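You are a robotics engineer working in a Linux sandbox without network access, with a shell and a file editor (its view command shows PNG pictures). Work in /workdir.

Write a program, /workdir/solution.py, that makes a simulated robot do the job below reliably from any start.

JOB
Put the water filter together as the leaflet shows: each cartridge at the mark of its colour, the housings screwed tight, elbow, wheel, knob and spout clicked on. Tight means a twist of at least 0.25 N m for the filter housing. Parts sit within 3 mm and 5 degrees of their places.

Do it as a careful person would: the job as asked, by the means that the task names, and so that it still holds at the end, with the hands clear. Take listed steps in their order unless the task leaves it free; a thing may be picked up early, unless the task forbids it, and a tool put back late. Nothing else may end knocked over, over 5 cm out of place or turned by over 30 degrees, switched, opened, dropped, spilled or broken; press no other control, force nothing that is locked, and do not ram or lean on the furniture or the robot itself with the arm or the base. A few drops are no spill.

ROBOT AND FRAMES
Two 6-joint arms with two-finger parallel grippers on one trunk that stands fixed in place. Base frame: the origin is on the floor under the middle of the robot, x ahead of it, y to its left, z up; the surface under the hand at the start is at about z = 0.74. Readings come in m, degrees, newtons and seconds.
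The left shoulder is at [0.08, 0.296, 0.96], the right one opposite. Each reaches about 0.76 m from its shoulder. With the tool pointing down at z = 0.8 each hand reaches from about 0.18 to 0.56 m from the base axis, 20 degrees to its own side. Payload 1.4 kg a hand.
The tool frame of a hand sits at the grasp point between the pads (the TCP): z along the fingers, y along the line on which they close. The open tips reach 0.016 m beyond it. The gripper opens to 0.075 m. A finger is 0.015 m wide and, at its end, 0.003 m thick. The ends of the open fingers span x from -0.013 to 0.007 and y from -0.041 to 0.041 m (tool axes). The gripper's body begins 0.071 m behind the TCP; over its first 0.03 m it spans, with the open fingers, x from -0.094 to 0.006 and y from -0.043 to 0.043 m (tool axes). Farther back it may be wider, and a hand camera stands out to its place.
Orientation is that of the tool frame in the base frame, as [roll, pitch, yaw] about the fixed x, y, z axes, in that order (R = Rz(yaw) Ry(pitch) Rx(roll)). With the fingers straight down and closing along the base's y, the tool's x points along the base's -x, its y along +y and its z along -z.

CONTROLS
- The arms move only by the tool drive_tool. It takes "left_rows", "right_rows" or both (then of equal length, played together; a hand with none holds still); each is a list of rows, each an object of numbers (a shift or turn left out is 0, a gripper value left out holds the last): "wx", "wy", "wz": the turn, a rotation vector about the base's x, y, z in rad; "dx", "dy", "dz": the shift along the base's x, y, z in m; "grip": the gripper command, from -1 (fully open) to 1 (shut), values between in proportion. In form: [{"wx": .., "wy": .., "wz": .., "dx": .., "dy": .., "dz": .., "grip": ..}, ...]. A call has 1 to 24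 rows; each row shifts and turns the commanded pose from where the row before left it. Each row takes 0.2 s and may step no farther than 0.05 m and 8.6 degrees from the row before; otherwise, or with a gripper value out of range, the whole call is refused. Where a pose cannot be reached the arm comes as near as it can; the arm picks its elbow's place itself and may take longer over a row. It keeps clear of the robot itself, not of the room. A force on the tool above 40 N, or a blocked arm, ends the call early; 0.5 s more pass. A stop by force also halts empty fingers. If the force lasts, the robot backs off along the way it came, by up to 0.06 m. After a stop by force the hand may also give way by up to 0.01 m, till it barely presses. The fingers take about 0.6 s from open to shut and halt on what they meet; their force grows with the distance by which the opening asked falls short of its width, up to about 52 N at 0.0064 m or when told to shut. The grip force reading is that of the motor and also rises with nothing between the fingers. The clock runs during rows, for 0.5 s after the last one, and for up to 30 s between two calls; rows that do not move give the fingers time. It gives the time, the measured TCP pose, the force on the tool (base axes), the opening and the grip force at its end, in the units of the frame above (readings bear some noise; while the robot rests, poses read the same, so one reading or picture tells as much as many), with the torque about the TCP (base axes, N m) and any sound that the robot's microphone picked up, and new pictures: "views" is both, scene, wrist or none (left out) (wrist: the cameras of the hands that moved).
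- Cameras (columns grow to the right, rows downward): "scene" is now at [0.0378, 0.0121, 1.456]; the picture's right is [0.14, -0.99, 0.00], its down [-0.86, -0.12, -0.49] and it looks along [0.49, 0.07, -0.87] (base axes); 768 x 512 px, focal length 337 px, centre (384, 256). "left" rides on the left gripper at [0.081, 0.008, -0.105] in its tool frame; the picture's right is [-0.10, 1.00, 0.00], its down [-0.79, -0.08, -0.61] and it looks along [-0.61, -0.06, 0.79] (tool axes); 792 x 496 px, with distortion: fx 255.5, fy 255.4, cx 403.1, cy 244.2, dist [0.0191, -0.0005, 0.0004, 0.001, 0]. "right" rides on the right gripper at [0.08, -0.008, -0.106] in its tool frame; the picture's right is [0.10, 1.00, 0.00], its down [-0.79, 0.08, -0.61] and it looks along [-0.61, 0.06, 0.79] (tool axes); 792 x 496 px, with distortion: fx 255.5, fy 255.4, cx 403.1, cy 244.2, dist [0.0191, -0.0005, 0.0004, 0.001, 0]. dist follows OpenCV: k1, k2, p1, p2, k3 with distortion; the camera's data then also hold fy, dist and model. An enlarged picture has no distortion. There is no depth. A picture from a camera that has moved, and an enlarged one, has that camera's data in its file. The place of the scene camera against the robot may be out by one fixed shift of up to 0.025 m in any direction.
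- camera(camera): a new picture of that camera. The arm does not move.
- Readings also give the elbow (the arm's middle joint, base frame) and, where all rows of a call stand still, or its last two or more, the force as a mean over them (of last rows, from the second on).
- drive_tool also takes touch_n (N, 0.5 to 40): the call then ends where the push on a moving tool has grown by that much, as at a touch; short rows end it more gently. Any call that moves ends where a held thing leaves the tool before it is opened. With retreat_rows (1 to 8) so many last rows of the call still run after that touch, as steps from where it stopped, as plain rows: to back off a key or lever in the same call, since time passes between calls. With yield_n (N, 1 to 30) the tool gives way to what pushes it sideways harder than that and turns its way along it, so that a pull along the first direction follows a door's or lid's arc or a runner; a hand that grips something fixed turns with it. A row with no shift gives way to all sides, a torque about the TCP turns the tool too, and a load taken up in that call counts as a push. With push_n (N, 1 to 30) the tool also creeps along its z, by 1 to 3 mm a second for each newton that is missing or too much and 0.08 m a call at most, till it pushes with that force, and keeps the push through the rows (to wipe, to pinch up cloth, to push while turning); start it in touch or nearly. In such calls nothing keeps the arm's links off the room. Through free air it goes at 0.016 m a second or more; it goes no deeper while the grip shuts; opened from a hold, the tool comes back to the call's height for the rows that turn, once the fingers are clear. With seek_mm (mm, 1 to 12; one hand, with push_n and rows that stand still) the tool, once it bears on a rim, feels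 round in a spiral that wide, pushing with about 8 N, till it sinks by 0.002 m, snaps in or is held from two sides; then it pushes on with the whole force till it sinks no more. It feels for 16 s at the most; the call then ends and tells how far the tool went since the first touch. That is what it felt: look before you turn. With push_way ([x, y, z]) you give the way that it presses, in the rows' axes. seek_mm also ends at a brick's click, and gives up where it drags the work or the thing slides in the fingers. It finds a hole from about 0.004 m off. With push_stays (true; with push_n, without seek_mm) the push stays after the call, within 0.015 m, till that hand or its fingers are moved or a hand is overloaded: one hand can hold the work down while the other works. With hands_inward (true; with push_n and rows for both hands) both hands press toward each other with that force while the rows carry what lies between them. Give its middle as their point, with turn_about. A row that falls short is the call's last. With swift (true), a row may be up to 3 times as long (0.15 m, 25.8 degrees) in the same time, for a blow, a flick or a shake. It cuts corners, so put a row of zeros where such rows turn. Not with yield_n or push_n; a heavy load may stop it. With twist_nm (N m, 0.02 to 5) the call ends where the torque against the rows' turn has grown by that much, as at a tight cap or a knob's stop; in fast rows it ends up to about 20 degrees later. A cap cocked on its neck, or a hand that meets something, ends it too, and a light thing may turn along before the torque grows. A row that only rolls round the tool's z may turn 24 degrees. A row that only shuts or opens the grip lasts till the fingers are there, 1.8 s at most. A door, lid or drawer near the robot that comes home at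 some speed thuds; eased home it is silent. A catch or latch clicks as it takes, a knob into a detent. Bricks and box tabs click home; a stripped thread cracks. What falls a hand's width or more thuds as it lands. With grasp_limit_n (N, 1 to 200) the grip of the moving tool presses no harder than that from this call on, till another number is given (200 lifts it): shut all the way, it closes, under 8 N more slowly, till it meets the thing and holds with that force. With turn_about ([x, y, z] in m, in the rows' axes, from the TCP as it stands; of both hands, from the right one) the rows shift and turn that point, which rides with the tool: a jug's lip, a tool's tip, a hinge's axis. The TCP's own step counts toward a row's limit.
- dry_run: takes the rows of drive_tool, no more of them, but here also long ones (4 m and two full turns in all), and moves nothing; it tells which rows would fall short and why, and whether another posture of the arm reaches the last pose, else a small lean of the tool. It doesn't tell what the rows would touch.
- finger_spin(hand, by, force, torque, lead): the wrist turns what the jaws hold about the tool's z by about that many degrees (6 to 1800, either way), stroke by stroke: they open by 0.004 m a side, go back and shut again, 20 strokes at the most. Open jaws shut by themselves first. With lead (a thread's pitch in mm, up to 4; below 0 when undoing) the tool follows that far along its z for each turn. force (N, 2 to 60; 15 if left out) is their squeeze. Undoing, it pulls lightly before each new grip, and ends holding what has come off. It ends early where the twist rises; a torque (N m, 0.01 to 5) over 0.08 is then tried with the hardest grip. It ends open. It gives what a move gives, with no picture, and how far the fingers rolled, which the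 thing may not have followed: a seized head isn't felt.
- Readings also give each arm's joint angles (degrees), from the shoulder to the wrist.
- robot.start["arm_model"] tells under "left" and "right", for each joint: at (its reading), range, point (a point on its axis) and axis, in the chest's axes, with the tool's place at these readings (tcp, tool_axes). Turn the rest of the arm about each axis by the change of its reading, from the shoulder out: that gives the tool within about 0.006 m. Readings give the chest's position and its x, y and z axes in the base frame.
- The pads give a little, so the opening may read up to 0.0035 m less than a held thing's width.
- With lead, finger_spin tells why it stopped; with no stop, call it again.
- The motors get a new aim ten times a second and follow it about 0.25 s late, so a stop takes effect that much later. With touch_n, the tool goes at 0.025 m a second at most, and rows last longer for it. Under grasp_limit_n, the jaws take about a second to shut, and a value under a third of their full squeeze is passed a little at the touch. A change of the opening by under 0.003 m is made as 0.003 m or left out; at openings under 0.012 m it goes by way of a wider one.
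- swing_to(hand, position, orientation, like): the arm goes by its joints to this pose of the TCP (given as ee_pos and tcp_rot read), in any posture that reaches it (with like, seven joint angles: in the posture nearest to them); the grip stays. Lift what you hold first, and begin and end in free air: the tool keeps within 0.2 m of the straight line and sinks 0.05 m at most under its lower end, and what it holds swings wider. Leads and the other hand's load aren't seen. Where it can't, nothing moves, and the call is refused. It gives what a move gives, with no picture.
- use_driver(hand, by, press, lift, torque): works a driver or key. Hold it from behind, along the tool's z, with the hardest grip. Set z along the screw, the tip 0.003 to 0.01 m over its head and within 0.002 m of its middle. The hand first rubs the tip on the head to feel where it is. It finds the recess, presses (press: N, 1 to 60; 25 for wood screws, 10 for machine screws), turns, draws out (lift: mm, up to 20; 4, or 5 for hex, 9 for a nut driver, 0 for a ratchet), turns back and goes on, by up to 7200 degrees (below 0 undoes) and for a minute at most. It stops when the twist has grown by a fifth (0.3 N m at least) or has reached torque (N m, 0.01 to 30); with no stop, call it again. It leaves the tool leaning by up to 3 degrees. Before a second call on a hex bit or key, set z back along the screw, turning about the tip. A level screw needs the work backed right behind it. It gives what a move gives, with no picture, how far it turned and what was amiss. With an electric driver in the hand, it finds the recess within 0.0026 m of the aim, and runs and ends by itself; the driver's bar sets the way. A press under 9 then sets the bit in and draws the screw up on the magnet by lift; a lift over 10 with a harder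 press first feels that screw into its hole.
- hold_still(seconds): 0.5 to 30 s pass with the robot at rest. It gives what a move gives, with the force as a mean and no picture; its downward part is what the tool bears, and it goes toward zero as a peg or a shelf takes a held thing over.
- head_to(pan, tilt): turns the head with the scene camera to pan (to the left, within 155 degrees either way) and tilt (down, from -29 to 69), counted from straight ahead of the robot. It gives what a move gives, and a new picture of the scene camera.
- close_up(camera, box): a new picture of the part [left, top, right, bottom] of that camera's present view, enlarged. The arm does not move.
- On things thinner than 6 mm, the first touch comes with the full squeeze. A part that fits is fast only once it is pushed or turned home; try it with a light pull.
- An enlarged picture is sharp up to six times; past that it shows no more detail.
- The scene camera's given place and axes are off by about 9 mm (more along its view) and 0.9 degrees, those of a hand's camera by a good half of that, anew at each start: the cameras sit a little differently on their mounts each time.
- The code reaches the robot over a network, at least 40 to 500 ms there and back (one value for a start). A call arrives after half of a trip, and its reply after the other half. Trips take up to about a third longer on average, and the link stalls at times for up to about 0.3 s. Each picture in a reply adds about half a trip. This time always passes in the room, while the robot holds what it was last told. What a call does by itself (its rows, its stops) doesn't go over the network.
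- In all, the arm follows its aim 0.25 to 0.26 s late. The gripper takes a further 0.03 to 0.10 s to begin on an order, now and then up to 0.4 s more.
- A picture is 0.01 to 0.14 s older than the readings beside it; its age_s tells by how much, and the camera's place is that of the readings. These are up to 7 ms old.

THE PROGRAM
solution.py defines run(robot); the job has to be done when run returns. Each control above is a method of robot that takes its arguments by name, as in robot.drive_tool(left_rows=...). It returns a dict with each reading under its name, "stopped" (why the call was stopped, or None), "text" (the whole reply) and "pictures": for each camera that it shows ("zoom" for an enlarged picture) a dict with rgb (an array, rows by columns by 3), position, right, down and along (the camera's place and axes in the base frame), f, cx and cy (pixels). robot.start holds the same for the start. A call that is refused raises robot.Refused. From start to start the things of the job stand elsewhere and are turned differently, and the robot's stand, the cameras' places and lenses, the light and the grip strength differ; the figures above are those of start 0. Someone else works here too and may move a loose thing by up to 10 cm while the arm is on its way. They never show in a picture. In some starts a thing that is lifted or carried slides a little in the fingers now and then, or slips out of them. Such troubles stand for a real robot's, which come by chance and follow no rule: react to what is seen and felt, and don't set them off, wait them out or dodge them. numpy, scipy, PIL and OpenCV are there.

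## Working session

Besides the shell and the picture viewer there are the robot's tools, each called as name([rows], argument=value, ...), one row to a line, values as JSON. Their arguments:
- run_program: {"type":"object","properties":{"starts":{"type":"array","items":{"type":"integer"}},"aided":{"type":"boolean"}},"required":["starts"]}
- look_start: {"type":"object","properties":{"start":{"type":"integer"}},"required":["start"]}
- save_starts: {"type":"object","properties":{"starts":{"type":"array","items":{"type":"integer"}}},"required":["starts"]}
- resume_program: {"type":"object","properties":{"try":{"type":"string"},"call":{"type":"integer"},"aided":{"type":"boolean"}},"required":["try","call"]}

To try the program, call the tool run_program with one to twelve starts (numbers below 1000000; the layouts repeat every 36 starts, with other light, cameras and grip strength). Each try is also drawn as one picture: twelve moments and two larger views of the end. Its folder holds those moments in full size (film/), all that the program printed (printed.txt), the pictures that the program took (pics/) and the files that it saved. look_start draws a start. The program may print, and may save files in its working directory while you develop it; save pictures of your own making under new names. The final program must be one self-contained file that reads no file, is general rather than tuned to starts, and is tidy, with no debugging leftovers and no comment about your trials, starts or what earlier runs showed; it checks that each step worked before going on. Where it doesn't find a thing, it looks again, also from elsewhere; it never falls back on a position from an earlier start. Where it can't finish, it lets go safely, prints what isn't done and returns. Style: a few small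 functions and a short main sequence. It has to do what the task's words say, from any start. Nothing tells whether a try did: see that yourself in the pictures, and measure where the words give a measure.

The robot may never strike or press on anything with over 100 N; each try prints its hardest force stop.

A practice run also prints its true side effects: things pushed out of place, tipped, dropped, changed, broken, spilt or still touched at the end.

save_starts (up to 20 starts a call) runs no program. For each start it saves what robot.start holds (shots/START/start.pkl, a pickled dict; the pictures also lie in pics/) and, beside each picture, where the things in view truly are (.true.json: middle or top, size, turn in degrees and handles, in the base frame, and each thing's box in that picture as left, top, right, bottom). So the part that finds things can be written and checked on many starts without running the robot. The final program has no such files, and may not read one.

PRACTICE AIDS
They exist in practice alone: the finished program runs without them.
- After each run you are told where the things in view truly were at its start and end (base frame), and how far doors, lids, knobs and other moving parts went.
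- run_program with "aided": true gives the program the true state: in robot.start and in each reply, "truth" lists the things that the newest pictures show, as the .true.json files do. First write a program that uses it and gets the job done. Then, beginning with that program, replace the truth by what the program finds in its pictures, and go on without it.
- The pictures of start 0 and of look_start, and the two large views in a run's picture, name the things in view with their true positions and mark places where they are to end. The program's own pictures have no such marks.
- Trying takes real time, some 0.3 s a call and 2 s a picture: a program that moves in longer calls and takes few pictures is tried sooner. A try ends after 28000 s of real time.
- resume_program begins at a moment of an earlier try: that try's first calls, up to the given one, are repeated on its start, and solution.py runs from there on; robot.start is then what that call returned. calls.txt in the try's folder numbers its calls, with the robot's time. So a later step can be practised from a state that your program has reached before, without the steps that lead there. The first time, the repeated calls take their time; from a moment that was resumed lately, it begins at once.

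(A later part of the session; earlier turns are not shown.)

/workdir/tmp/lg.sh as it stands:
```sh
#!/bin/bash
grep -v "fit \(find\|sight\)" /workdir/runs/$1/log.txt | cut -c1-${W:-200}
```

```bash
cd /workdir && cat src/parts.py && cat src/plan.py
```

```text
# ---------------------------------------------------------------- the kit (sizes in mm, z up as mounted)

DECK = 35
NECKS = (-100, -15, 70)
# Colours are lightness, red less green and blue less green, in logs and counted from the table's.
WHITE, BLACK, GREY, WOOD = (0.45, 0.13, -0.11), (-0.8, 0.1, -0.06), (-0.1, 0.12, -0.07), (-0.2, 0.37, -0.41)
LEAF, NAVY, SCARLET, LEMON = (-0.5, -0.41, -0.46), (-0.65, -0.14, 0.23), (-0.46, 0.75, -0.34), (-0.05, 0.3, -0.95)
UPRIGHT, INVERTED, ON_SIDE, ON_OTHER_SIDE = rx(np.radians([0, 180, 90, -90]))


class Kind:
    """A sort of thing: its shape, its colour at some dots, the ways it can lie and the ways to hold it."""

    def __init__(self, name, shape, colour, dots, lies=(UPRIGHT,), grips=(), round_=False, blanks=np.zeros((0, 3))):
        self.name, self.shape, self.colour, self.round = name, shape, np.array(colour), round_
        self.dots, self.blanks, self.corners = np.array(dots) * MM, np.array(blanks) * MM, shape.corners()
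        self.middle = (self.corners.min(0) + self.corners.max(0)) / 2
        self.radius = norm(self.corners - self.middle).max()
        self.lies = [pose(R, np.r_[-(R @ self.middle)[:2], -(self.corners @ R[2]).min()]) for R in lies]
        self.grips, self.large = list(grips), self.radius > 0.12

    def layings(self, count):
        """Its poses on a level surface, turned in so many ways where that makes a difference."""
        return np.vstack([pose(rz(circle(1 if self.round and abs(lie[2, 2]) > 0.9 else count))) @ lie for lie in self.lies])


class Grip:
    """A way to hold: the pads' point `pad` lies at `at`, the tool's axes are R, and the jaws close to `width`."""

    def __init__(self, at, R, pad, width, cost=0.0, play=18):
        self.T = shift(*at) @ pose(R) @ shift(-pad[0], 0, -pad[1])
        self.width, self.opening, self.cost = width * MM, min(75, width + play) * MM, cost
        self.at, self.pad = np.array(at) * MM, np.array([pad[0], 0, pad[1]]) * MM


def grips(at, pad, width, leans, headings=(0,), **more):
    return [Grip(at, tool_axes(h * DEG, lean * DEG), pad, width, **more) for h in headings for lean in leans]


def blind(lean):
    """The cost of a lean at which a tall thing hides its own foot from the hand's camera."""
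    return 0.7 * (-60 < lean < -15)


def hoop(radius, *heights):
    return np.vstack([rz(circle(8))[..., 0] * radius + z * UP for z in heights])


def base_kind():
    shape = Shape(box((-198, 198), (-58, 58), (2, DECK - 2))).frame((0, 0, DECK - 5), (195, 55), 2, LIGHT, 1, 5)
    for x, y, r, h in [(x, 0, 5.7, 24) for x in NECKS] + [(-170, 28, 4.8, 14), (-170, -28, 2.8, 8), (160, -28, 3.8, 12)]:
        at = shift(x, y, DECK)
        shape.lathe([(0, 0), (r, 0), (r, h - 1.2), (r - 1.2, h), (0, h)], DARK, at).solids.append(Tube(0, h - 1, r, at=at))
    for x in NECKS:
        at = shift(x, 0, DECK)
        shape.lathe([(23, 16), (20.3, 16), (20.3, 0)], LIGHT, at, {1: LIGHT}).solids.append(Tube(-2, 16, 23, 20.3, at))
        shape.frame((x, -46, DECK + 0.2), (17, 7), 1, DARK)
    at = shift(160, 30, DECK)
    shape.lathe([(12, 0), (12, 22), (8, 22), (7, 21)], ANY, at, {1: ANY, 2: ANY}).solids.append(Tube(-2, 22, 12, at=at))
    dots = np.r_[lattice((-190, -140, -57, 28, 120, 188), (-48, 0, 48), DECK)]
    blanks = np.r_[lattice((-222, 222), (-40, 0, 40), DECK), lattice((-150, -50, 50, 150), (-90, 90), DECK / 2)]
    return Kind("base", shape, WHITE, dots, blanks=blanks)


def leaflet_kind():
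    def on_sheet(xs, heights):
        return lattice(xs, 0, heights) @ rx(30 * DEG)

    shape = Shape(Block(np.r_[lattice((-212, 212), (1, 200), 0), on_sheet((-212, 212), 300) + (0, 1, 0)]))
    shape.line((-208, 0, 0), (208, 0, 0), -UP, YELLOW)
    for side in (-1, 1):
        shape.line(*on_sheet(211 * side, (3, 130)), (side, 0, 0), YELLOW)
    dots = np.r_[on_sheet(np.linspace(-200, 200, 9), 9), on_sheet((-200, 200), (45, 90, 130))]
    blanks = np.r_[lattice(np.linspace(-200, 200, 7), -16, 0), on_sheet((-226, 226), (10, 50, 90))]
    return Kind("leaflet", shape, WHITE, dots, blanks=blanks)


def rest_kind():
    shape = Shape(box((-135, 135), (-22, 22), (0, 4)), *[box((-135, 135), ys, (0, 13.9)) for ys in ((-15, -9), (9, 15))])
    shape.frame((0, 0, 4), (135, 22), 3, YELLOW, 1).frame((0, 0, 0), (135, 22), 3, YELLOW, -1)
    return Kind("seal rest", shape, WOOD, lattice((-128, -90, -45, 0, 45, 90, 128), (-12, 0, 12), 14),
                blanks=lattice((-148, 148), (-15, 15), 5))


def block_kind():
    shape = Shape(Tube(0, 33, 40)).lathe([(0, 0), (40, 0), (40, 33), (0, 33)], YELLOW, creases={2: ANY})
    return Kind("spout block", shape, WOOD, np.r_[hoop(33, 33), hoop(40, 15)], round_=True)


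def ring_kind():
    shape = Shape(Tube(0, 3.5, 29.3, 25.3)).lathe([(25.3, 3.5), (25.3, 0), (29.5, 0), (29.5, 3.5), (25.3, 3.5), (25.3, 0)], RED)
    ways = [way for y in (27.4, -27.4) for pad, cost in (((2.5, 12), 0), ((3, 14.8), 1))
            for way in grips((0, y, 2), pad, 4, range(0, 51, 10), cost=cost, play=9)]
    return Kind("ring", shape, SCARLET, hoop(27.4, 3.5), grips=ways, round_=True)


def cartridge_kind(name, colour, cue):
    profile = [(6.3, 10), (6.3, 2), (8, 0), (18.9, 0), (18.9, 6), (18.3, 6), (18.3, 84), (18.9, 84), (18.9, 90), (8, 90), (6.3, 88), (6.3, 80)]
    shape = Shape(Tube(0, 90, 18.4, 8)).lathe(profile, cue, creases={1: ANY, 3: ANY, 8: ANY, 10: LIGHT}, skip=(4, 5, 6, 7))
    ways = [way for lean in range(-60, 76, 15) for way in grips((0, 0, 68), (-3, 0), 36, [lean], cost=blind(lean))]
    return Kind(name, shape, colour, np.r_[hoop(18, 10, 45, 80), hoop(13, 0, 90)], (UPRIGHT, ON_SIDE), ways, True)


def housing_kind():
    shape = Shape(Tube(0, 16, 28.7, 24), Tube(16, 97, 27.7, 24), Tube(94, 98, 27), Tube(98, 118.5, 18.3))
    shape.lathe([(26.8, 2), (26.8, 0), (28.9, 0), (28.9, 16.2)], BLUE).band(28.9, 16.2, -1, BLUE)
    shape.lathe([(28.8, 16.2), (27.8, 94.3)], ANY).band(27.7, 94.3, 1, BLUE)
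    shape.lathe([(27.7, 94.3), (27.7, 97.4), (27, 98.9), (18.5, 98.9), (18.5, 117.5), (17.3, 119), (0, 119)], BLUE)
    ways = [way for lean in range(-120, 121, 15)
            for way in grips((0, 0, 76), (-3, 0), 56, [lean], cost=max(0, lean - 60) / 25 + blind(lean))]
    return Kind("housing", shape, NAVY, np.r_[hoop(28, 8, 97), hoop(18.5, 110), hoop(10, 120)], (UPRIGHT, ON_SIDE, INVERTED), ways, True)


def dial_kind(name, colour, cue, r, h, pads):
    shape = Shape(Tube(0, h - 0.5, r)).lathe([(0, 0), (r, 0), (r, h - 1.4), (r - 1.2, h), (0, h)], cue, creases={3: ANY})
    ways = [way for z, pad, cost in pads for way in grips((0, 0, z), pad, 2 * r, range(-60, 91, 10), cost=cost)]
    return Kind(name, shape, colour, np.r_[hoop(0.7 * r, 0, h), hoop(r, h / 2)], (UPRIGHT, INVERTED, ON_SIDE), ways, True)


def elbow_kind():
    at = shift(0, 0, 25) @ pose(ry(math.pi / 2))
    shape = Shape(Tube(0, 33, 9.5, 6.4), Tube(12, 33, 9.5), Tube(0, 20, 8, at=at), Tube(20, 24, 6.4, at=at))
    shape.lathe([(5.1, 10), (5.1, 1.4), (6.4, 0), (9.5, 0), (9.5, 32.2), (7.7, 34), (0, 34)], ANY, creases={1: ANY, 3: ANY})
    shape.lathe([(8, 6), (8, 20), (6.4, 20), (6.4, 24), (3.4, 24), (3.4, 22)], ANY, at, {4: LIGHT})
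    ways = grips((7.25, 0, 25), (1, 10), 33.5, (-90, -75, -60, -42, -30, -15, 0, 15, 30, 45, 55, 62, 75, 90), (90, -90))
    ways += grips((2, 0, 24), (-2, 4), 19, range(-60, 61, 15), (0, 180))
    ways += [Grip((0, 0, 17), lie.T @ tool_axes(h * DEG, lean * DEG), (2, 11), 34)
             for lie in (ON_SIDE, ON_OTHER_SIDE) for h in (0, 180) for lean in (0, 15, 30, 45)]
    dots = np.r_[hoop(9.5, 4, 17, 30), apply(at, hoop(8, 12, 19) * MM) / MM]
    return Kind("elbow", shape, GREY, dots, (ON_SIDE, ON_OTHER_SIDE, UPRIGHT), ways)


def spout_kind():
    shape = Shape(Tube(0, 40, 6), Tube(40, 66, 9), Tube(66, 126, 4))
    shape.lathe([(0, 0), (6, 0), (6, 40), (9, 40), (9, 66), (4, 70), (4, 126)], ANY, skip=(5,))
    arch = [np.array([40 - 40 * math.cos(a), 0, 126 + 40 * math.sin(a)]) for a in np.radians(range(0, 181, 30))]
    arch.append(np.array([80, 0, 110]))
    for a, b in zip(arch, arch[1:]):
        at = pose(turn_onto(UP, b - a), a * MM)
        shape.lathe([(4, 0), (4, norm(b - a))], ANY, at).solids.append(Tube(0, norm(b - a), 4, at=at))
    shape.lathe([(0, 0), (4, 0), (4, 2)], ANY, shift(*arch[-1]))
    ways = grips((0, 0, 54), (-3, 3), 18, (-30, -15, 50, 60, 75), range(0, 360, 15))
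    ways += grips((0, 0, 54), (0, 10), 18, (60, 68, 75, 90), (90, -90), cost=0.3)
    ways += grips((0, 0, 88), (-3, 3), 8, (72, 85), range(0, 360, 15), cost=1)
    ways += grips((0, 0, 88), (0, 10), 8, (72, 85), (90, -90), cost=1.3)
    return Kind("spout", shape, GREY, np.r_[hoop(9, 50, 60), hoop(4, 85, 110), arch + lattice(0, 4.5, 0), arch - lattice(0, 4.5, 0)], (ON_SIDE, ON_OTHER_SIDE), ways)


BASE, LEAFLET, REST, BLOCK = base_kind(), leaflet_kind(), rest_kind(), block_kind()
RING, HOUSING, ELBOW, SPOUT = ring_kind(), housing_kind(), elbow_kind(), spout_kind()
CARTRIDGES = [cartridge_kind("white cartridge", WHITE, ANY), cartridge_kind("black cartridge", BLACK, DARK),
              cartridge_kind("green cartridge", LEAF, GREEN)]
WHEEL = dial_kind("wheel", LEMON, YELLOW, 13.7, 13, [(8, (2, 12), 0)])
KNOB = dial_kind("knob", BLACK, DARK, 14.7, 22, [(13, (0, 8), 0), (15, (1, 10), 0.3)])
# Ways to hold a part that stands on its seat, in order to turn it there.
HANDLES = {HOUSING: grips((0, 0, 113.5), (0, 8), 37.4, (20, 30, 40, 50), range(0, 360, 15), play=15),
           SPOUT: SPOUT.grips + grips((80, 0, 119), (0, 8), 8, (30, 45, 60, 75), range(0, 360, 15), cost=0.3)}
# Ways to press a part home, where not all will do; a ring is pushed down by a fingertip on either side of its neck.
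PRESSES = {SPOUT: [way for way in SPOUT.grips if way.width > 0.01],
           RING: [way for turn in range(-45, 46, 15)
                  for way in grips((0, 0, 4.5), (0, 16), 51, (0, 15, 30), (turn, turn + 180), cost=abs(turn) / 15, play=0)]}


def finger_shape(width):
    """The fingers' edges as the hand's camera sees them, in the tool's frame."""
    shape = Shape()
    for side in (1, -1):
        back = [(6.2, side * (width / 2 + t), z) for z, t in zip((9, 2, -8, -16, -26, -36, -46), (3.7, 5.1, 6.6, 9.1, 13.4, 17.6, 21.8))]
        face = [(x, side * (width / 2 - 0.8 - x * 0.058), z) for x, z in ((-2, 13.2), (-6, 11.9), (-11, 7.8), (-17, 3.7), (-25, -5.2), (-35, -16.9))]
        for chain, out in ((back, side), (face, -side)):
            for a, b in zip(chain, chain[1:]):
                shape.line(a, b, (0, out, 0), DARK)
        shape.line((6.2, side * (width / 2 + 0.4), 15.2), (6.2, side * (width / 2 + 2), 15.2), (1, 0, 1), DARK)
    return shape


# A finger in sections from tip to root: z, the x where it ends on its far side, and its thickness.
FINGER = [(16, 0, 3), (9, -11, 4), (-8, -28, 7), (-28, -46, 14.5), (-48, -62, 23)]
PALM = Shape(box((-85, -3), (-43, 43), (-85, -65)), box((-92, -73), (-18, 18), (-115, -85)),
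             Tube(-195, -85, 29, at=shift(-44, 0, 0)), box((-20, 55), (-14, 14), (-130, -112)))


def jaws_shape(width):
    shape = Shape()
    for side in (1, -1):
        rings = [[(x, side * (width / 2 + y), z) for x, y in ((6.5, -0.5), (6.5, t + 0.5), (far, -0.5), (far, t * 0.7))]
                 for z, far, t in FINGER]
        shape.solids += [Block(a + b) for a, b in zip(rings, rings[1:])]
        shape.solids.append(box((-94, 6), (side * width / 2, side * (width / 2 + 26)), (-65, -48)))
    return shape


def hand_probes():
    """Balls that wrap the hand: place, side of the finger that each rides on, and radius."""
    balls = []
    for side in (1, -1):
        for z in (16, 12, 6, -1, -8, -18, -28, -38, -48):
            far, t = [np.interp(-z, *np.array(FINGER)[:, [0, k]].T * [[-1], [1]]) for k in (1, 2)]
            for x in np.linspace(6.2, far, 2 + int(-far / 14)):
                balls += [(x, side * y, z, side, max(0, -z * 0.04)) for y in (0, t * (1 - 0.3 * (6.2 - x) / (6.2 - far)))]
        balls += [(x, side * y, -58, side, 8) for x in np.linspace(-87, -1, 8) for y in (7, 17)]
    balls += [(x, y, -76, 0, 12) for x in np.linspace(-80, -8, 5) for y in np.linspace(-32, 32, 5)]
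    balls += [(-44, 0, z, 0, 33) for z in (-110, -140, -170)] + [(-80, 0, -100, 0, 23)]
    balls += [(x, 0, -121, 0, 12) for x in (0, 20, 40, 60)] + [(88, y, -117, 0, 20) for y in (-7, 7)]
    balls = np.array(balls, float)
    return balls[:, :3] * MM, balls[:, 3], balls[:, 4] * MM


PROBES, PROBE_SIDES, PROBE_RADII = hand_probes()


# ---------------------------------------------------------------- planning

REGRIP, SLACK = 3.0, 0.008
LEEWAY = 2 * MM + 0.06 * norm(PROBES - (0.003, 0, 0.016))
TRUNK = Shape(box((-300, 165), (-425, 425), (0, 895)), box((-90, 50), (-70, 70), (895, 1600))), np.eye(4)


def clearance(arm, q, opening, bodies, load=None):
    """For each posture, how far the arm and the points that it carries stay from the bodies and the table."""
    points, radii = arm.balls(q, opening)
    if load is not None:
        points, radii = np.concatenate([points, apply(arm.tool(q), load)], -2), np.r_[radii, np.zeros(len(load))]
    return (np.minimum(gaps(bodies, points), points[..., 2] - TABLE) - radii).min(-1)


def load_of(arm):
    return None if arm.held is None else apply(arm.held.local, arm.held.kind.corners)


def obstacles(arm, *without):
    return arm.cell.bodies(arm.held, *without) + arm.cell.other(arm).bodies() + [TRUNK]


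def through(*stops):
    """A dense path through the given joint angles."""
    legs = [np.linspace(a, b, 2 + int(np.abs(b - a).max() / 0.035))[1:] for a, b in zip(stops, stops[1:])]
    return np.vstack([stops[0], *legs])


def route(arm, goal, bodies):
    """A path of joint angles to the goal that keeps the arm and its load clear of the bodies."""
    room = partial(clearance, arm, opening=arm.width, bodies=bodies, load=load_of(arm))
    ends = np.array([arm.q, goal])
    near = room(ends) - 1.5 * MM

    def lifted(q, height):
        T = arm.tool(q)
        inward = unit((FOOT[arm.name] - T[:3, 3]) * [1, 1, 0])
        return arm.joints(pose(p=height * (UP + 0.5 * inward)) @ T)

    rng = np.random.default_rng(0)
    detours = [[]] + [[lifted(arm.q, a), lifted(goal, b)] for h in (0.03, 0.06, 0.1, 0.16) for a, b in ((h, 0), (0, h), (h, h))]
    for _ in range(120):
        a, b = [lifted(q, h) for q, h in zip(ends, rng.uniform(0, 0.15, 2))]
        detours.append([a, (a + b) / 2 + rng.normal(size=6) * 0.3 - [0, 0.3, 0, 0, 0, 0], b])
    for wanted in (0.025, 0.01):
        for vias in detours:
            path = through(arm.q, *vias, goal)
            if margin(path).min() >= min(0, margin(ends).min()) - 0.01:
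                tool = arm.tool(path)[:, :3, 3]
                needed = np.min([gap + 0.2 * norm(tool - end) for gap, end in zip(near, tool[[0, -1]])], 0).clip(max=wanted)
                if (room(path) >= needed).all():
                    return path
    raise Setback(f"no free way for the {arm.name} arm")


def travel(arm, T, *extra):
    goal = arm.joints(T)
    if np.abs(goal - arm.q).max() > 1.5 * DEG:
        arm.follow(route(arm, goal, obstacles(arm) + list(extra)), 0.8)


def park(arm, *extra):
    """Moves an arm to its side, out of the head camera's view."""
    side = SIDE[arm.name]
    travel(arm, pose(tool_axes(1.4 * side), (0.12, 0.58 * side, 1.0)), *extra)


def lookouts(arm, points, count, rng):
    """Postures, as unlike as can be, from which the hand's camera sees the points from well clear of everything."""
    n, middle = 3000, points.mean(0)
    heading = bearing(middle - FOOT[arm.name]) + rng.uniform(-0.7, 0.7, n)
    R = tool_axes(heading, rng.uniform(0.1, 1.0, n)) @ rz(rng.uniform(-0.5, 0.5, n))
    q = arm.joints(pose(R, middle * [1, 1, 0] + rng.uniform((-0.25, -0.25, 0.88), (0.05, 0.25, 1.02), (n, 3))))
    q = q[margin(q) > 0.2]
    C = arm.camera(q)
    seen = np.array([Lens(arm.picture, T).shows(points, 50).mean() for T in C])
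    q = q[(seen > 0.75) & (norm(C[:, :3, 3] - middle) < 0.36)][:250]
    q = q[clearance(arm, q, OPEN, obstacles(arm)) > 0.045]
    chosen = list(q[np.argsort(norm(q - q.mean(0)))[:1]]) if len(q) else []
    while 0 < len(chosen) < count:
        chosen.append(q[norm(q[:, None] - chosen).min(1).argmax()])
    return chosen


def above(T, far=0.085):
    """A pose on the way to T, from above and behind."""
    return pose(p=far * unit(UP - T[..., :3, 2])) @ T


def stances(arm, thing, X, ways, rise, slack=OPEN, spin=True):
    """For each pose X of a thing and each way to hold it: how awkward that is, and the tool's pose."""
    spins = pose(rz(circle(24 if thing.kind.round and spin else 1)))
    T = X[:, None, None] @ spins @ np.array([way.T for way in ways])[:, None]
    cost = np.full(T.shape[:3], np.inf)
    at = np.nonzero((T[..., 2, 2] < 0.1) & (np.abs(T[..., 2, 1]) < 0.55) & (margin(inverse(arm.name, T)) > -0.05))
    q = arm.joints(np.stack([T[at], above(T[at], 0.03), above(T[at]), raised(T[at], rise)], 1))
    room = margin(q).min(1)
    at, q, room = tuple(index[room > 0.05] for index in at), q[room > 0.05], room[room > 0.05]
    opening = np.array([min(way.opening, way.width + slack) for way in ways])[at[1]]
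    points, radii = arm.balls(q, opening[:, None])
    own = gaps([(thing.kind.shape, np.eye(4))], apply(inv(X)[at[0], None], points[:, :3]))
    gap = np.minimum(gaps(arm.cell.bodies(thing) + [TRUNK], points), points[..., 2] - TABLE)
    gap[:, :3] = np.minimum(gap[:, :3], own + 3 * MM)
    tightness = (np.r_[LEEWAY, [0.012] * 7] / (gap - radii).clip(1e-5)).max((1, 2))
    cost[at] = np.where(tightness < 3, tightness ** 2 + 0.1 / room + 3 * T[at][:, 2, 1] ** 2 + 0.3 * np.abs(q[:, 0, 4:]).sum(1), np.inf)
    best = cost.argmin(2)[..., None]
    return np.take_along_axis(cost, best, 2)[..., 0] + [way.cost for way in ways], np.take_along_axis(T, best[..., None, None], 2)[:, :, 0]


def free_places(cell, thing):
    """Poses in which a thing could be put down between the arms, clear of everything."""
    kind = thing.kind
    spots = lattice(np.arange(0.26, 0.6, 0.02), np.arange(-0.5, 0.5, 0.02), TABLE)
    room = np.minimum(gaps(cell.bodies(thing), spots + UP * 0.005, 0.15), inside(cell.outline, spots))
    chosen = []
    for i in np.argsort(norm(spots - (0.35, 0, TABLE)) * 0.1 - room.clip(max=kind.radius + 0.05)):
        if room[i] > 0.6 * kind.radius + 0.02 and all(norm(spots[i] - spot) > 0.075 for spot in chosen) and len(chosen) < 24:
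            chosen.append(spots[i])
    X = (pose(p=chosen)[:, None] @ [X for X in kind.layings(12) if X[2, 2] > -0.9]).reshape(-1, 4, 4)
    corners = apply(X, kind.corners)
    return X[np.minimum(gaps(cell.bodies(thing), corners), inside(cell.outline, corners)).min(1) > 0.015]


def swivels(thing, seat):
    """The angles by which a thing can stand turned on its seat and from there be turned back past its neighbours."""
    if thing.kind is not SPOUT:
        return np.zeros(1)
    cell, angles = thing.cell, np.radians(np.outer((1, -1), np.arange(15, 271, 15)))
    room = gaps(cell.bodies(thing, cell.base), apply(cell.base.X @ seat @ pose(rz(angles)), thing.kind.corners)).min(-1)
    return np.r_[0, angles[np.cumprod(room > 0.012, 1) > 0]]


class Plan:
    """The least awkward way to bring a thing to its seat, putting it down and taking it anew where that helps."""

    def __init__(self, thing, seat, rise):
        self.cell, self.thing, self.rise, angles = thing.cell, thing, rise, swivels(thing, seat)
        self.seats, self.turning = self.cell.base.X @ seat @ pose(rz(angles)), (angles != 0) * REGRIP + np.abs(angles)
        self.places, self.rest = np.zeros((0, 4, 4)), np.zeros(0)

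    def widen(self):
        """Adds the places on the table, each with the cost of the rest of the way from there."""
        ways, arms = self.thing.kind.grips, self.cell.arms
        seating = {arm: self.seating(arm, ways)[0].min(0) for arm in arms}
        self.places = free_places(self.cell, self.thing)
        self.handling = {arm: stances(arm, self.thing, self.places, ways, 0.04)[0] for arm in arms}
        self.rest = np.full(len(self.places), np.inf)
        for _ in range(3):
            self.rest = REGRIP + np.min([(self.handling[arm] + self.onward(arm, seating[arm])).min(1) for arm in arms], 0)

    def seating(self, arm, ways):
        cost, T = stances(arm, self.thing, self.seats, ways, self.rise, SLACK)
        return cost + self.turning[:, None], T

    def onward(self, arm, seating):
        """For each way to hold, the cost of the rest of the way."""
        return np.minimum(seating, (self.handling[arm] + self.rest[:, None]).min(0)) if len(self.places) else seating

    def take(self):
        """The arm, the way to hold and the tool's pose with which to pick the thing up."""
        ways, options = self.thing.kind.grips, []
        for arm in self.cell.arms:
            cost, T = stances(arm, self.thing, self.thing.X[None], ways, 0.05)
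            options += zip(cost[0] + self.onward(arm, self.seating(arm, ways)[0].min(0)), [arm] * len(ways), ways, T[0])
        cost, *choice = min(options, key=lambda option: option[0])
        if cost > 2.5 * REGRIP and not len(self.places):
            self.widen()
            return self.take() if len(self.places) else choice
        if cost == np.inf:
            raise Setback(f"the {self.thing.kind.name} is out of reach")
        return choice

    def bring(self, arm, aside=False):
        """Whether the thing, as it is held, goes to its seat now, and its pose there or at a place on the table."""
        way = copy.copy(arm.way)
        way.T = inv(self.thing.local)
        cost, T = self.seating(arm, [way])
        cost += np.inf if aside else 0
        if cost.min() == np.inf and not len(self.places):
            self.widen()
        if len(self.places):
            more = stances(arm, self.thing, self.places, [way], 0.04)
            cost, T = np.r_[cost, more[0] + self.rest.clip(max=100)[:, None]], np.r_[T, more[1]]
        if cost.min() == np.inf:
            raise Setback(f"there is nowhere to take the {self.thing.kind.name}")
        return cost.argmin() < len(self.seats), T[cost.argmin(), 0] @ self.thing.local


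def best_hold(thing, ways, spin=True):
    """The arm and the way to hold that get at a thing on its seat most easily."""
    options = []
    for arm in thing.cell.arms:
        cost, T = stances(arm, thing, thing.X[None], ways, 0, spin=spin)
        options += zip(cost[0], [arm] * len(ways), ways, T[0])
    cost, arm, way, T = min(options, key=lambda option: option[0])
    if cost == np.inf:
        raise Setback(f"no hand gets at the {thing.kind.name}")
    thing.put(T @ inv(way.T), thing.carrier)
    return arm, way


def stroke(thing, ways, angle):
    """The arm and the way to hold that turn a thing on its seat furthest towards the angle, and how far that is."""
    angles, options = np.linspace(0, angle, 2 + int(abs(angle) / (15 * DEG))), []
    for arm in thing.cell.arms:
        cost = np.maximum.accumulate(stances(arm, thing, thing.X @ pose(rz(angles)), ways, 0, spin=False)[0])
        merits = (3 * np.abs(angles) + REGRIP * (angles == angle))[:, None] - cost
        i, j = np.unravel_index(merits[1:].argmax(), merits[1:].shape)
        options.append((merits[i + 1, j], arm, ways[j], angles[i + 1]))
    best, *choice = max(options, key=lambda option: option[0])
    if best == -np.inf:
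        raise Setback(f"no hand gets at the {thing.kind.name}")
    return choice
```

```bash
cd /workdir && cat src/arm.py && cat src/survey.py
```

```text
# ---------------------------------------------------------------- the arms and cameras

ROW_KEYS = ("dx", "dy", "dz", "wx", "wy", "wz")
OPEN = 0.075
STIFFNESS = np.array([80.0, 80, 80, 10, 10, 10])
# What an arm's model may be out by: joint zeros, sag, the foot's pose and the camera's pose.
ARM_DOUBT = np.r_[np.array([1, 1.2, 1.2, 3.5, 3.5, 3.5]) * DEG, np.array([0.15, 0.2, 1, 1.2]) * DEG,
                  [15 * MM] * 3, [0.7 * DEG] * 3, [5 * MM] * 3, [0.5 * DEG] * 3]


class Setback(Exception):
    """A step has gone wrong, and may be tried again."""


class Eye:
    """A camera; its pose is known once the robot has been calibrated."""

    def __init__(self, cell, name):
        self.cell, self.name, self.picture = cell, name, cell.robot.start["pictures"][name]

    def lens(self):
        return Lens(self.picture, self.camera())

    def whole(self):
        return View(self.cell.robot.camera(camera=self.name)["pictures"][self.name], self.camera(), self.screens())

    def zoom(self, points, border, detail=0.3 * MM):
        """An enlarged view of the points and a border round them, with no finer pixels there than `detail`."""
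        lens = self.lens()
        uv = lens.pixels(np.vstack([points + border * way for way in (*lens.T[:3, :2].T, *-lens.T[:3, :2].T)])).clip(0, lens.size)
        finest = detail * lens.f[0] / norm(np.mean(points, 0) - lens.eye)
        size = lens.size * np.clip(max(finest, (np.ptp(uv, axis=0) / lens.size).max()), 1 / 6, 1)
        low = ((uv.min(0) + uv.max(0) - size) / 2).clip(0, lens.size - size)
        if size[0] > 0.85 * lens.size[0]:
            return self.whole()
        reply = self.cell.robot.close_up(camera=self.name, box=[int(v) for v in (*low, *(low + size))])
        return View(reply["pictures"]["zoom"], lens.T, self.screens())

    def screens(self):
        return [body for arm in self.cell.arms for body in arm.bodies()]


class Head(Eye):
    def __init__(self, cell):
        super().__init__(cell, "scene")
        self.mount, self.level_known = np.eye(4), False

    def turn(self, pan, tilt):
        self.picture = self.cell.robot.head_to(pan=pan, tilt=tilt)["pictures"]["scene"]

    def camera(self):
        return camera_pose(self.picture) @ self.mount

    def level(self, X):
        """Corrects the camera's pose so that X, as seen by it, stands level on the table; gives X corrected."""
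        C = self.camera()
        fix = nudged(np.eye(4), np.r_[0, 0, 0, rotvec(turn_onto(X[:3, 2], UP))], C[:3, 3])
        fix = raised(fix, TABLE - (fix @ X)[2, 3])
        self.mount, self.level_known = self.mount @ inv(C) @ fix @ C, True
        return fix @ X


class Arm(Eye):
    """An arm with its hand and camera. Joint angles are those read; poses are the true ones."""

    def __init__(self, cell, hand):
        super().__init__(cell, hand)
        self.errors, self.sightings, self.heard = np.zeros(len(ARM_DOUBT)), [], ""
        self.held = self.way = self.grasp = None
        self.note(cell.robot.start)
        self.aim = self.q
        self.mount = inv(pose_of(cell.robot.start, hand)) @ camera_pose(self.picture)

    def note(self, reply):
        self.q = inverse(self.name, pose_of(reply, self.name))
        self.width, self.squeeze = reply[self.name + "_gripper_width"], reply[self.name + "_gripper_force"]
        self.force, self.torque = np.array(reply[self.name + "_ft_force"]), np.array(reply[self.name + "_ft_torque"])

    def sag(self, q, errors):
        weight = torques(self.name, q, -10 * UP, [-0.044, 0, -0.11])
        return errors[:6] + weight * np.r_[0, errors[6:10], 0]

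    def foot(self, errors):
        return nudged(np.eye(4), errors[10:16], FOOT[self.name])

    def tool(self, q=None, errors=None):
        q, errors = self.q if q is None else q, self.errors if errors is None else errors
        return self.foot(errors) @ forward(self.name, q + self.sag(q, errors))[0]

    def camera(self, q=None, errors=None):
        errors = self.errors if errors is None else errors
        return self.tool(q, errors) @ nudged(self.mount, errors[16:], self.mount[:3, 3])

    def joints(self, T):
        true = inverse(self.name, inv(self.foot(self.errors)) @ T)
        return true - self.sag(true - self.sag(true, self.errors), self.errors)

    def links(self, q):
        """The elbow, wrist and cross joints."""
        return apply(self.foot(self.errors), forward(self.name, q + self.errors[:6])[1][..., 2:5, :])

    def balls(self, q, opening):
        """Balls that wrap the hand, the wrist and the forearm: places and radii."""
        hand = apply(self.tool(q), PROBES + np.multiply.outer(opening, np.outer(PROBE_SIDES, [0, 0.5, 0])))
        mix = np.array([(0.8, 0.2, 0), (0.6, 0.4, 0), (0.4, 0.6, 0), (0.2, 0.8, 0), (0, 1, 0), (0, 0.5, 0.5), (0, 0, 1)])
        return np.concatenate([hand, mix @ self.links(q)], -2), np.r_[PROBE_RADII, [0.055] * 7]

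    def bodies(self):
        T, (elbow, wrist, cross) = self.tool(), self.links(self.q)
        limbs = [Tube(-30, norm(b - a) / MM + 30, r, at=pose(turn_onto(UP, b - a), a))
                 for a, b, r in ((FOOT[self.name], elbow, 60), (elbow, wrist, 50), (wrist, cross, 45))]
        return [(jaws_shape(self.width / MM), T), (PALM, T), (Shape(*limbs), np.eye(4))]

    def sight(self, fit, X, camera, floor, fingers=False):
        """Refines the arm's model by a fit of a thing whose pose X is known."""
        whiten = inv(np.linalg.cholesky(fit.covariance + floor @ floor.T))
        self.sightings.append((self.q, X @ inv(fit.X) @ camera, fit.pivot, whiten, fingers))
        q, seen, pivot, whiten, fingers = map(np.array, zip(*self.sightings))

        def misfit(x):
            errors = x * ARM_DOUBT
            frame = np.where(fingers[:, None, None], inv(self.tool(q, errors)), np.eye(4))
            steps = step_between(seen, frame @ self.camera(q, errors), pivot)
            return np.r_[x, np.einsum("nij,nj->ni", whiten, steps).ravel()]

        self.errors = least_squares(misfit, self.errors / ARM_DOUBT, ftol=1e-4).x * ARM_DOUBT

    def drive(self, path, free=True, grip=None, **guard):
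        """Plays joint angles as rows, and gives whether the guard stopped them.

        In free air, the next rows make up for most of what these fell short.
        """
        for first in range(0, len(path), 24):
            T = forward(self.name, np.vstack([self.aim, path[first:first + 24]]))[0]
            rows = [dict(zip(ROW_KEYS, map(float, step))) for step in step_between(T[:-1], T[1:], T[:-1, :3, 3])]
            if grip is not None:
                rows[0]["grip"] = float(1 - 2 * min(grip, OPEN) / OPEN)
            reply = self.cell.robot.drive_tool(**{self.name + "_rows": rows}, **guard)
            for arm in self.cell.arms:
                arm.note(reply)
            self.aim = self.q if reply["stopped"] else path[first:first + 24][-1]
            self.heard += reply.get("heard") or ""
            if reply["stopped"] and not guard:
                raise Setback(f"the {self.name} arm was stopped: {reply['stopped']}")
            if reply["stopped"]:
                return True
        if free:
            self.aim = self.aim + 0.6 * (self.q - self.aim)
        return False

    def follow(self, path, pace=1.0, **options):
        """Goes smoothly through a dense path of joint angles; pace 1 is the fastest."""
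        path = path + np.outer(np.linspace(1, 0, len(path)), self.aim - path[0])
        T = forward(self.name, path)[0]
        step = step_between(T[:-1], T[1:], T[:-1, :3, 3])
        effort = np.max([norm(step[:, :3]) / 0.045, norm(step[:, 3:]) / 0.135, np.abs(np.diff(path, axis=0)).max(1) / 0.18], 0)
        gone = np.r_[0, np.cumsum(effort / pace + 1e-9)]
        t = np.linspace(0, 1, 2 + int(1.35 * gone[-1]))[1:]
        t = gone[-1] * (t + 0.65 * t * (1 - t) * (2 * t - 1))
        return self.drive(np.array([np.interp(t, gone, column) for column in path.T]).T, **options)

    def line(self, A, B, count=12):
        step = step_between(A, B, A[:3, 3])
        return self.joints(np.array([nudged(A, step * t, A[:3, 3]) for t in np.linspace(0, 1, count)]))

    def glide(self, T, pace=0.25, **options):
        path = self.line(self.tool(), T)
        if margin(path).min() < -0.03:
            raise Setback(f"the {self.name} arm cannot reach there")
        return self.follow(path, pace, **options)

    def settle(self, T, point, within=0.8 * MM, tries=5, vertical=1.0):
        """Brings a point of the tool to where it is at pose T; the joints' friction leaves a new error each time."""
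        for _ in range(tries):
            if norm(apply(self.tool() - T, point) * (1, 1, vertical)) < within:
                break
            self.glide(T)

    def straining(self, T, point, force):
        """The joint angles to aim at so that the soft joints exert a force at a point of the tool, at pose T."""
        q = self.joints(T)
        return q + torques(self.name, q, np.asarray(force)[..., None, :], point) / STIFFNESS

    def press(self, T, point, *forces):
        self.follow(through(self.aim, *self.straining(T, point, forces)), 0.4, free=False)

    def jaws(self, opening):
        self.drive(self.aim[None], False, opening)


# ---------------------------------------------------------------- finding things

TINT = np.array([[1 / 3, 1, 0], [1 / 3, -1, -1], [1 / 3, 0, 1]], np.float32)


class Thing:
    """One thing of the kit. Its pose counts from its carrier: the base, the arm that holds it, or nothing."""

    def __init__(self, cell, kind):
        self.cell, self.kind, self.seat = cell, kind, None
        self.forget()

    def forget(self):
        self.carrier, self.local, self.fast = None, None, False

    @property
    def X(self):
        return self.frame() @ self.local

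    def frame(self):
        return np.eye(4) if self.carrier is None else self.carrier.tool() if isinstance(self.carrier, Arm) else self.carrier.X

    def put(self, X, carrier=None):
        self.carrier = carrier
        self.local = inv(self.frame()) @ X

    @property
    def middle(self):
        return apply(self.X, self.kind.middle)

    @property
    def body(self):
        return self.kind.shape, self.X


def tints(view):
    """Each pixel's colour as counted from the table's."""
    spots = lattice(np.arange(0.24, 0.76, 0.02), np.arange(-0.56, 0.57, 0.02), TABLE)
    colours = sample(view.log, view.pixels(spots[view.shows(spots)])[None])[0]
    blueness = colours[:, 2] - colours[:, 0]
    table = np.median(colours[blueness >= np.percentile(blueness, 55)], 0)
    return (view.log - table) @ TINT


def likeness(tint, colour):
    """From 0 to 1, how near tints come to a colour."""
    tolerance = np.r_[0.33, [0.025 + 0.22 * norm(colour[1:])] * 2] + [0, 0.015, 0.015] * np.array(colour[0] < -0.7)
    return np.exp(-0.5 * (((tint - colour) / tolerance) ** 2).sum(-1)).astype(np.float32)


def table_top(view):
    """The table's outline, as far as the view shows it."""
    spots = np.stack(np.meshgrid(np.arange(0.05, 1.0, 0.01), np.arange(-0.9, 0.9, 0.01), TABLE, indexing="ij"), -1)[:, :, 0]
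    tint = sample(tints(view), view.pixels(spots))
    plain = (np.abs(tint) < (0.5, 0.05, 0.05)).all(-1) & view.shows(spots)
    plain = cv2.morphologyEx(plain.astype(np.uint8), cv2.MORPH_OPEN, np.ones((3, 3)))
    _, labels, stats, _ = cv2.connectedComponentsWithStats(plain)
    return ConvexHull(spots[(plain > 0) & (stats[labels, cv2.CC_STAT_AREA] > 150)][:, :2]).equations


def inside(outline, points):
    """How far points lie inside an outline."""
    return -(points[..., :2] @ outline[:, :2].T + outline[:, 2]).max(-1)


def colour_map(kind, view, known):
    """From 0 to 1, how like the kind's colour each pixel is; 0 on the known bodies."""
    like = likeness(tints(view), kind.colour)
    for shape, X in known:
        for solid in shape.solids:
            cv2.fillConvexPoly(like, cv2.convexHull(view.pixels(apply(X, solid.corners)).round().astype(np.int32)), 0)
    return cv2.GaussianBlur(like, (0, 0), 0.8)


def seen_dots(kind, X, eye):
    dots = apply(X, kind.dots)
    return dots[~hidden([(kind.shape, X)], dots, eye)]


def proposals(kind, view, spots, like, count):
    """Up to so many poses, at different spots and likeliest first, at which the view has the kind's colour."""
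    near = cv2.dilate(like, np.ones((5, 5)))
    scores, poses = [0.12], [np.zeros((4, 4))]
    for turned in kind.layings(60 if kind.large else 12):
        dots, blanks = seen_dots(kind, turned, view.eye - spots.mean(0)), apply(turned, kind.blanks)
        at = spots[sample(near, view.pixels((spots + dots[len(dots) // 2])[:, None]))[:, 0] > 0.15] if len(dots) > 4 else []
        if len(at):
            values = sample(like, view.pixels(at[:30000, None] + np.r_[dots, blanks]))
            score = values[:, :len(dots)].mean(1) - values[:, len(dots):].sum(1) / max(1, len(blanks))
            best = np.argsort(-score)[:300]
            scores += list(score[best])
            poses += list(pose(p=at[best]) @ turned)
    scores, poses, chosen = np.array(scores), np.array(poses), []
    sights = unit(apply(poses, kind.middle) - view.eye)
    while len(chosen) < count and scores.argmax():
        chosen.append(poses[scores.argmax()])
        apart = norm(sights - sights[scores.argmax()])[1:] * norm(chosen[-1][:3, 3] - view.eye)
        scores[1:][apart < min(0.7 * kind.radius, 0.06)] = 0
    return chosen


def lookalikes(kind, X, view):
    """The ways in which a kind may lie where the view shows something like pose X, each laid on the edges there."""
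    middle, spread = apply(X, kind.middle), doubt(np.array([400, 400, 15]) * kind.radius, (1, 1, 5))
    sight, level, found = middle - view.eye, apply(X, kind.corners)[:, 2].min(), []
    for Y in kind.layings(24):
        height = level + apply(Y, kind.middle)[2]
        pivot = middle + sight * (height - middle[2]) / sight[2]
        Y = pose(p=np.r_[pivot[:2], level]) @ Y
        trace = Trace(view, kind.shape, Y, pivot)
        if len(trace.uv) > 20:
            step, score = search(trace, spread)
            found.append((score, nudged(Y, step, pivot)))
    return [Y for _, Y in sorted(found, key=lambda option: -option[0])[:6]]


class Cell:
    """The robot, and what it knows of the things on the table."""

    def __init__(self, robot):
        self.robot, self.arms, self.outline, self.chance = robot, [], None, np.random.default_rng(0)
        self.arms, self.head = [Arm(self, hand) for hand in SIDE], Head(self)
        new = partial(Thing, self)
        self.base, self.leaflet, self.rest, self.block, self.wheel, self.knob, self.elbow, self.spout = map(
            new, (BASE, LEAFLET, REST, BLOCK, WHEEL, KNOB, ELBOW, SPOUT))
        self.rings, self.cartridges, self.housings = [list(map(new, kinds)) for kinds in ([RING] * 3, CARTRIDGES, [HOUSING] * 3)]
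        self.things = [self.base, self.leaflet, self.rest, self.block, *self.rings, *self.housings, *self.cartridges,
                       self.wheel, self.knob, self.spout, self.elbow]

    def other(self, arm):
        return self.arms[arm is self.arms[0]]

    def bodies(self, *without):
        return [thing.body for thing in self.things if thing.local is not None and thing not in without
                and (thing.carrier is not self.base or self.base.local is not None)]

    def fit(self, thing, guess, views, spread, pivot=None):
        """Fits a thing in views in which other things may hide it."""
        others = self.bodies(thing) if thing is not self.leaflet else []
        pivot = apply(guess, thing.kind.middle) if pivot is None else pivot
        return Fit(thing.kind.shape, guess, [view.behind(others) for view in views], pivot, spread)

    def spots(self, thing):
        """The places where a thing may be: on the table or on top of something, and a part within reach."""
        step = 0.008 if thing.kind.large else 0.006
        spots = lattice(np.arange(0.1, 0.95, step), np.arange(-0.8, 0.8, step), TABLE)
        reach = norm((spots[:, None] - list(FOOT.values()))[..., :2]).min(1)
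        spots = spots[(inside(self.outline, spots) > 0) & (reach < (0.78 if thing.kind.grips else 1))]
        for under, half, height in ((self.rest, (0.14, 0.03), 14), (self.base, (0.2, 0.06), DECK)):
            if under.local is not None and thing.kind.grips:
                spots[(np.abs(apply(inv(under.X), spots)[:, :2]) < half).all(1), 2] += height * MM
        return spots

    def find(self, thing, eye, view):
        """Looks for a thing in a view and checks each likely place in an enlarged one."""
        kind, fits = thing.kind, []
        backdrops = [other for other in self.things if other.kind.large and likeness(other.kind.colour, kind.colour) < 0.15]
        like = colour_map(kind, view, self.bodies(thing, *backdrops) + view.screens)
        places = [[X] for X in proposals(kind, view, self.spots(thing), like, 6)]
        if kind is SPOUT and self.block.local is not None:
            places.insert(0, in_block(self.block, 24))
        for guesses in places:
            close = eye.zoom(np.vstack([apply(X, kind.corners) for X in guesses]), 0.02 + min(0.04, 0.6 * kind.radius))
            spread = doubt((4, 4, 1.5), (1, 1, 6))
            if kind.large:
                guesses += [guesses[0] @ pose(rz(math.pi))] * (kind is BASE)
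                spread = doubt((20, 20, 1.5), (0.5, 0.5, 4)) if self.head.level_known else doubt(12, (1, 1, 3))
            elif len(guesses) == 1:
                guesses = lookalikes(kind, guesses[0], close.behind(self.bodies(thing)))
            for fit in [self.fit(thing, X, [close], spread) for X in guesses]:
                dots = seen_dots(kind, fit.X, view.eye)
                if len(dots) and sample(like, view.pixels(dots)[None]).mean() > 0.1:
                    fits.append(fit)
            if max(map(merit, fits), default=0) > 0.7:
                break
        best = max(fits, key=merit, default=None)
        if best is not None and merit(best) > 0.55:
            thing.put(best.X)
        return best


def in_block(block, count):
    """The spout's poses in its block, where it leans towards its outlet."""
    return list(pose(p=block.X[:3, 3]) @ pose(rz(circle(count))) @ shift(-1.3, 0, 4) @ pose(ry(4 * DEG)))


def merit(fit):
    return fit.share * min(1, fit.count / 60) + 1e-4 * fit.count
```

```bash
cd /workdir && W=200 tmp/lg.sh 030_start221 | grep -v "  fit" | awk '/take spout/{f=1} f' | head -80; echo ------; W=200 tmp/lg.sh 030_start224 | grep -v "  fit" | awk '/take spout/{f=1} f' | head -90
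```

```text
[1093 1493s] take spout right h-19 l73 [ 0.  0. 88.]
[1101 1506s] gripped spout 7.8 err [-1.86  0.36  0.41]
[1104 1510s] bring True h-0 l72 [ 0.67 -0.15  0.77]
[1109 1514s]    down 48 [ 0.85  0.1  50.9 ] [-0.6  0.  -0.6]
[1110 1515s]    down 45 [ 0.05 -0.06 48.3 ] [-0.4 -0.7 -0.7]
[1111 1516s]    down 42 [-0.26 -1.18 44.19] [-1.4  0.1 -1. ]
[1112 1517s]    down 39 [-0.71  0.27 40.29] [-1.9  0.4  0.1]
[1113 1518s]    down 36 [-0.13 -0.04 37.29] [-0.1  0.2 -0.7]
[1114 1518s]    down 33 [ 0.26 -0.24 34.69] [-0.7 -0.6 -0.8]
[1115 1519s]    down 30 [ 0.93  0.16 32.8 ] [0.4 0.7 0.3]
[1116 1520s]    down 27 [ 0.06  0.76 30.82] [1.  0.5 0. ]
[1117 1521s]    down 24 [-0.28 -0.16 26.31] [-0.2 -0.2 -0.1]
[1118 1522s]    down 21 [ 0.8  -0.06 24.92] [-0.8  0.6  0.9]
[1119 1523s]    down 18 [ 0.02 -0.07 22.54] [-1.2  0.3  0. ]
[1120 1524s]    down 15 [ 1.34 -0.91 20.86] [-1.1 -0.1  0.7]
[1121 1524s]    down 12 [ 2.9   1.14 19.58] [-0.2 -0.5  0.4]
[1122 1525s]    down 9 [ 2.75  0.89 16.68] [-0.2 -0.3  0.8]
[1123 1526s]    down 6 [ 2.68  1.03 14.6 ] [-0.1 -0.4  0.3]
[1124 1527s]    down 3 [ 2.7   0.22 11.02] [-0.3  0.1 -0.4]
[1125 1528s]    down 0 [2.5  1.27 8.72] [ 4.1  0.8 -0.4]
[1126 1529s]    down -3 [ 2.78 -0.8   4.83] [-2.4 -1.   2.2]
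[1127 1530s]    down -6 [2.71 0.55 2.34] [-0.3 -0.4  0.4]
[1128 1530s]    down -9 [3.45 0.24 1.05] [ 0.4 -0.1  0.5]
[1130 1534s] swivel 59.99999999999999 right h59 l75 [ 80.   0. 119.] -59.99999999999999
[1138 1548s] gripped spout 7.8 err [ 1.56 -1.73  0.07]
[1145 1558s] measured off [-1.35  0.12  1.19] tilt [1.66 0.56 4.59] F [ 0.4  0.6 -0.5] M [-0.03 -0.05  0.04] w 16.0
[1145 1558s] SETBACK Setback('no hand gets at the spout') ['persist', 'mount', 'plug', 'take_again', 'best_hold']
[1154 1568s] shifted spout [-3.56 -2.08 -3.03]
[1154 1568s] SETBACK Setback('no hand gets at the spout') ['persist', 'mount', 'plug', 'take_again', 'best_hold']
[1161 1568s] shifted spout [-3.53 -2.05 -3.04]
[1161 1568s] SETBACK Setback('no hand gets at the spout') ['persist', 'mount', 'plug', 'take_again', 'best_hold']
[1168 1568s] shifted spout [-3.63 -2.02 -3.04]
[1168 1568s] SETBACK Setback('no hand gets at the spout') ['persist', 'mount', 'plug', 'take_again', 'best_hold']
[1175 1568s] shifted spout [-3.59 -1.98 -3.09]
[1175 1568s] SETBACK Setback('no hand gets at the spout') ['persist', 'mount', 'plug', 'take_again', 'best_hold']
[1182 1568s] shifted spout [-3.43 -2.05 -3.02]
[1182 1568s] SETBACK Setback('no hand gets at the spout') ['persist', 'mount', 'plug', 'take_again', 'best_hold']
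[1189 1568s] shifted spout [-3.56 -2.05 -3.01]
[1189 1568s] SETBACK Setback('no hand gets at the spout') ['persist', 'mount', 'plug', 'take_again', 'best_hold']
[1193 1568s] cpu 81.393150992
------
[982 1641s] take spout right h-2 l74 [ 0.  0. 88.]
[990 1670s] gripped spout 8.0 err [-0.38 -0.3   0.03]
[993 1675s] bring True h-17 l72 [ 0.49 -0.06  0.77]
[998 1682s]    down 50 [ 2.38  0.29 53.52] [-0.4 -0.3 -0.3]
[999 1684s]    down 47 [ 1.12  0.44 51.95] [-1.2 -0.2  0.3]
[1000 1685s]    down 44 [-0.4   0.59 49.28] [ 0.6 -0.2 -0.2]
[1001 1686s]    down 41 [ 0.59 -0.04 46.63] [-0.4  0.8  0. ]
[1002 1687s]    down 38 [-0.9  -0.46 43.77] [ 0.8 -0.6 -0.1]
[1003 1688s]    down 35 [-0.93 -0.24 40.4 ] [-0.3  0.2 -0.9]
[1004 1690s]    down 32 [-0.11  0.59 37.23] [-0.1 -0.2  0.1]
[1005 1691s]    down 29 [ 0.29  0.44 34.76] [-0.2 -0.4  0.3]
[1006 1692s]    down 26 [ 0.06 -0.29 31.04] [-0.4 -0.7 -0.9]
[1007 1693s]    down 23 [ 0.52 -0.21 28.77] [-0.8 -0.7 -0.3]
[1008 1694s]    down 20 [ 0.21 -0.15 26.01] [-1.   1.   0.7]
[1009 1695s]    down 17 [-0.16  0.3  23.14] [0.6 1.3 0.3]
[1010 1696s]    down 14 [ 0.83  0.27 21.37] [ 0.5  0.8 -0.5]
[1011 1698s]    down 11 [ 2.19 -0.43 20.35] [ 2.2  2.1 -0.9]
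[1012 1699s]    down 8 [ 1.33 -0.13 16.43] [ 0.  -0.3 -0.6]
[1013 1700s]    down 5 [ 1.43 -0.44 12.86] [0.5 1.3 0. ]
[1014 1701s]    down 2 [ 1.14 -0.2   9.11] [-0.1  0.1 -0.4]
[1015 1702s]    down -1 [1.01 0.49 5.74] [-0.9 -2.6  1.5]
[1016 1703s]    down -4 [ 1.34 -0.06  2.18] [ 1.3  0.  -0.3]
[1017 1704s]    down -7 [1.78 0.13 1.9 ] [ 0.7 -0.3  1.1]
[1018 1706s]    down -10 [2.02 0.24 1.54] [-1.7 -2.4  3.6]
[1020 1710s] swivel 45.0 right h58 l75 [ 80.   0. 119.] -45.0
[1029 1732s] gripped spout 0.0 err [-1.32 -1.22 -0.53]
[1030 1733s] SETBACK Setback('the fingers missed the spout') ['persist', 'mount', 'plug', 'take_again', 'swivel', 'shut']
[1044 1751s] gone ['spout'] [] []
[1045 1756s] swivel 56.78250510658031 right h55 l60 [ 80.   0. 119.] -56.78250510658031
[1053 1776s] gripped spout 0.0 err [-0.52 -0.24 -0.24]
[1054 1777s] SETBACK Setback('the fingers missed the spout') ['persist', 'mount', 'plug', 'take_again', 'swivel', 'shut']
[1067 1795s] swivel 56.29546134838825 right h54 l60 [ 80.   0. 119.] -56.29546134838825
[1076 1819s] gripped spout 0.0 err [-0.11  0.9  -0.08]
[1077 1820s] SETBACK Setback('the fingers missed the spout') ['persist', 'mount', 'plug', 'take_again', 'swivel', 'shut']
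[1090 1838s] shifted spout [ 2.35 -4.9  -3.34]
[1090 1838s] swivel 45.6679843681877 right h59 l75 [ 80.   0. 119.] -45.6679843681877
[1099 1860s] gripped spout 0.0 err [-0.96  0.54 -0.07]
[1100 1862s] SETBACK Setback('the fingers missed the spout') ['persist', 'mount', 'plug', 'take_again', 'swivel', 'shut']
[1114 1880s] gone ['spout'] ['spout'] []
[1142 1946s] SETBACK Setback('the spout is out of reach') ['persist', 'mount', 'plug', 'fetch', 'take', 'take']
[1150 1946s] gone ['spout'] ['spout'] []
[1178 2028s] SETBACK Setback('the spout is out of reach') ['persist', 'mount', 'plug', 'fetch', 'take', 'take']
[1186 2028s] gone ['spout'] ['spout'] []
[1254 2225s] SETBACK Setback('the spout is out of reach') ['persist', 'mount', 'plug', 'fetch', 'take', 'take']
[1258 2225s] cpu 309.950541968
```

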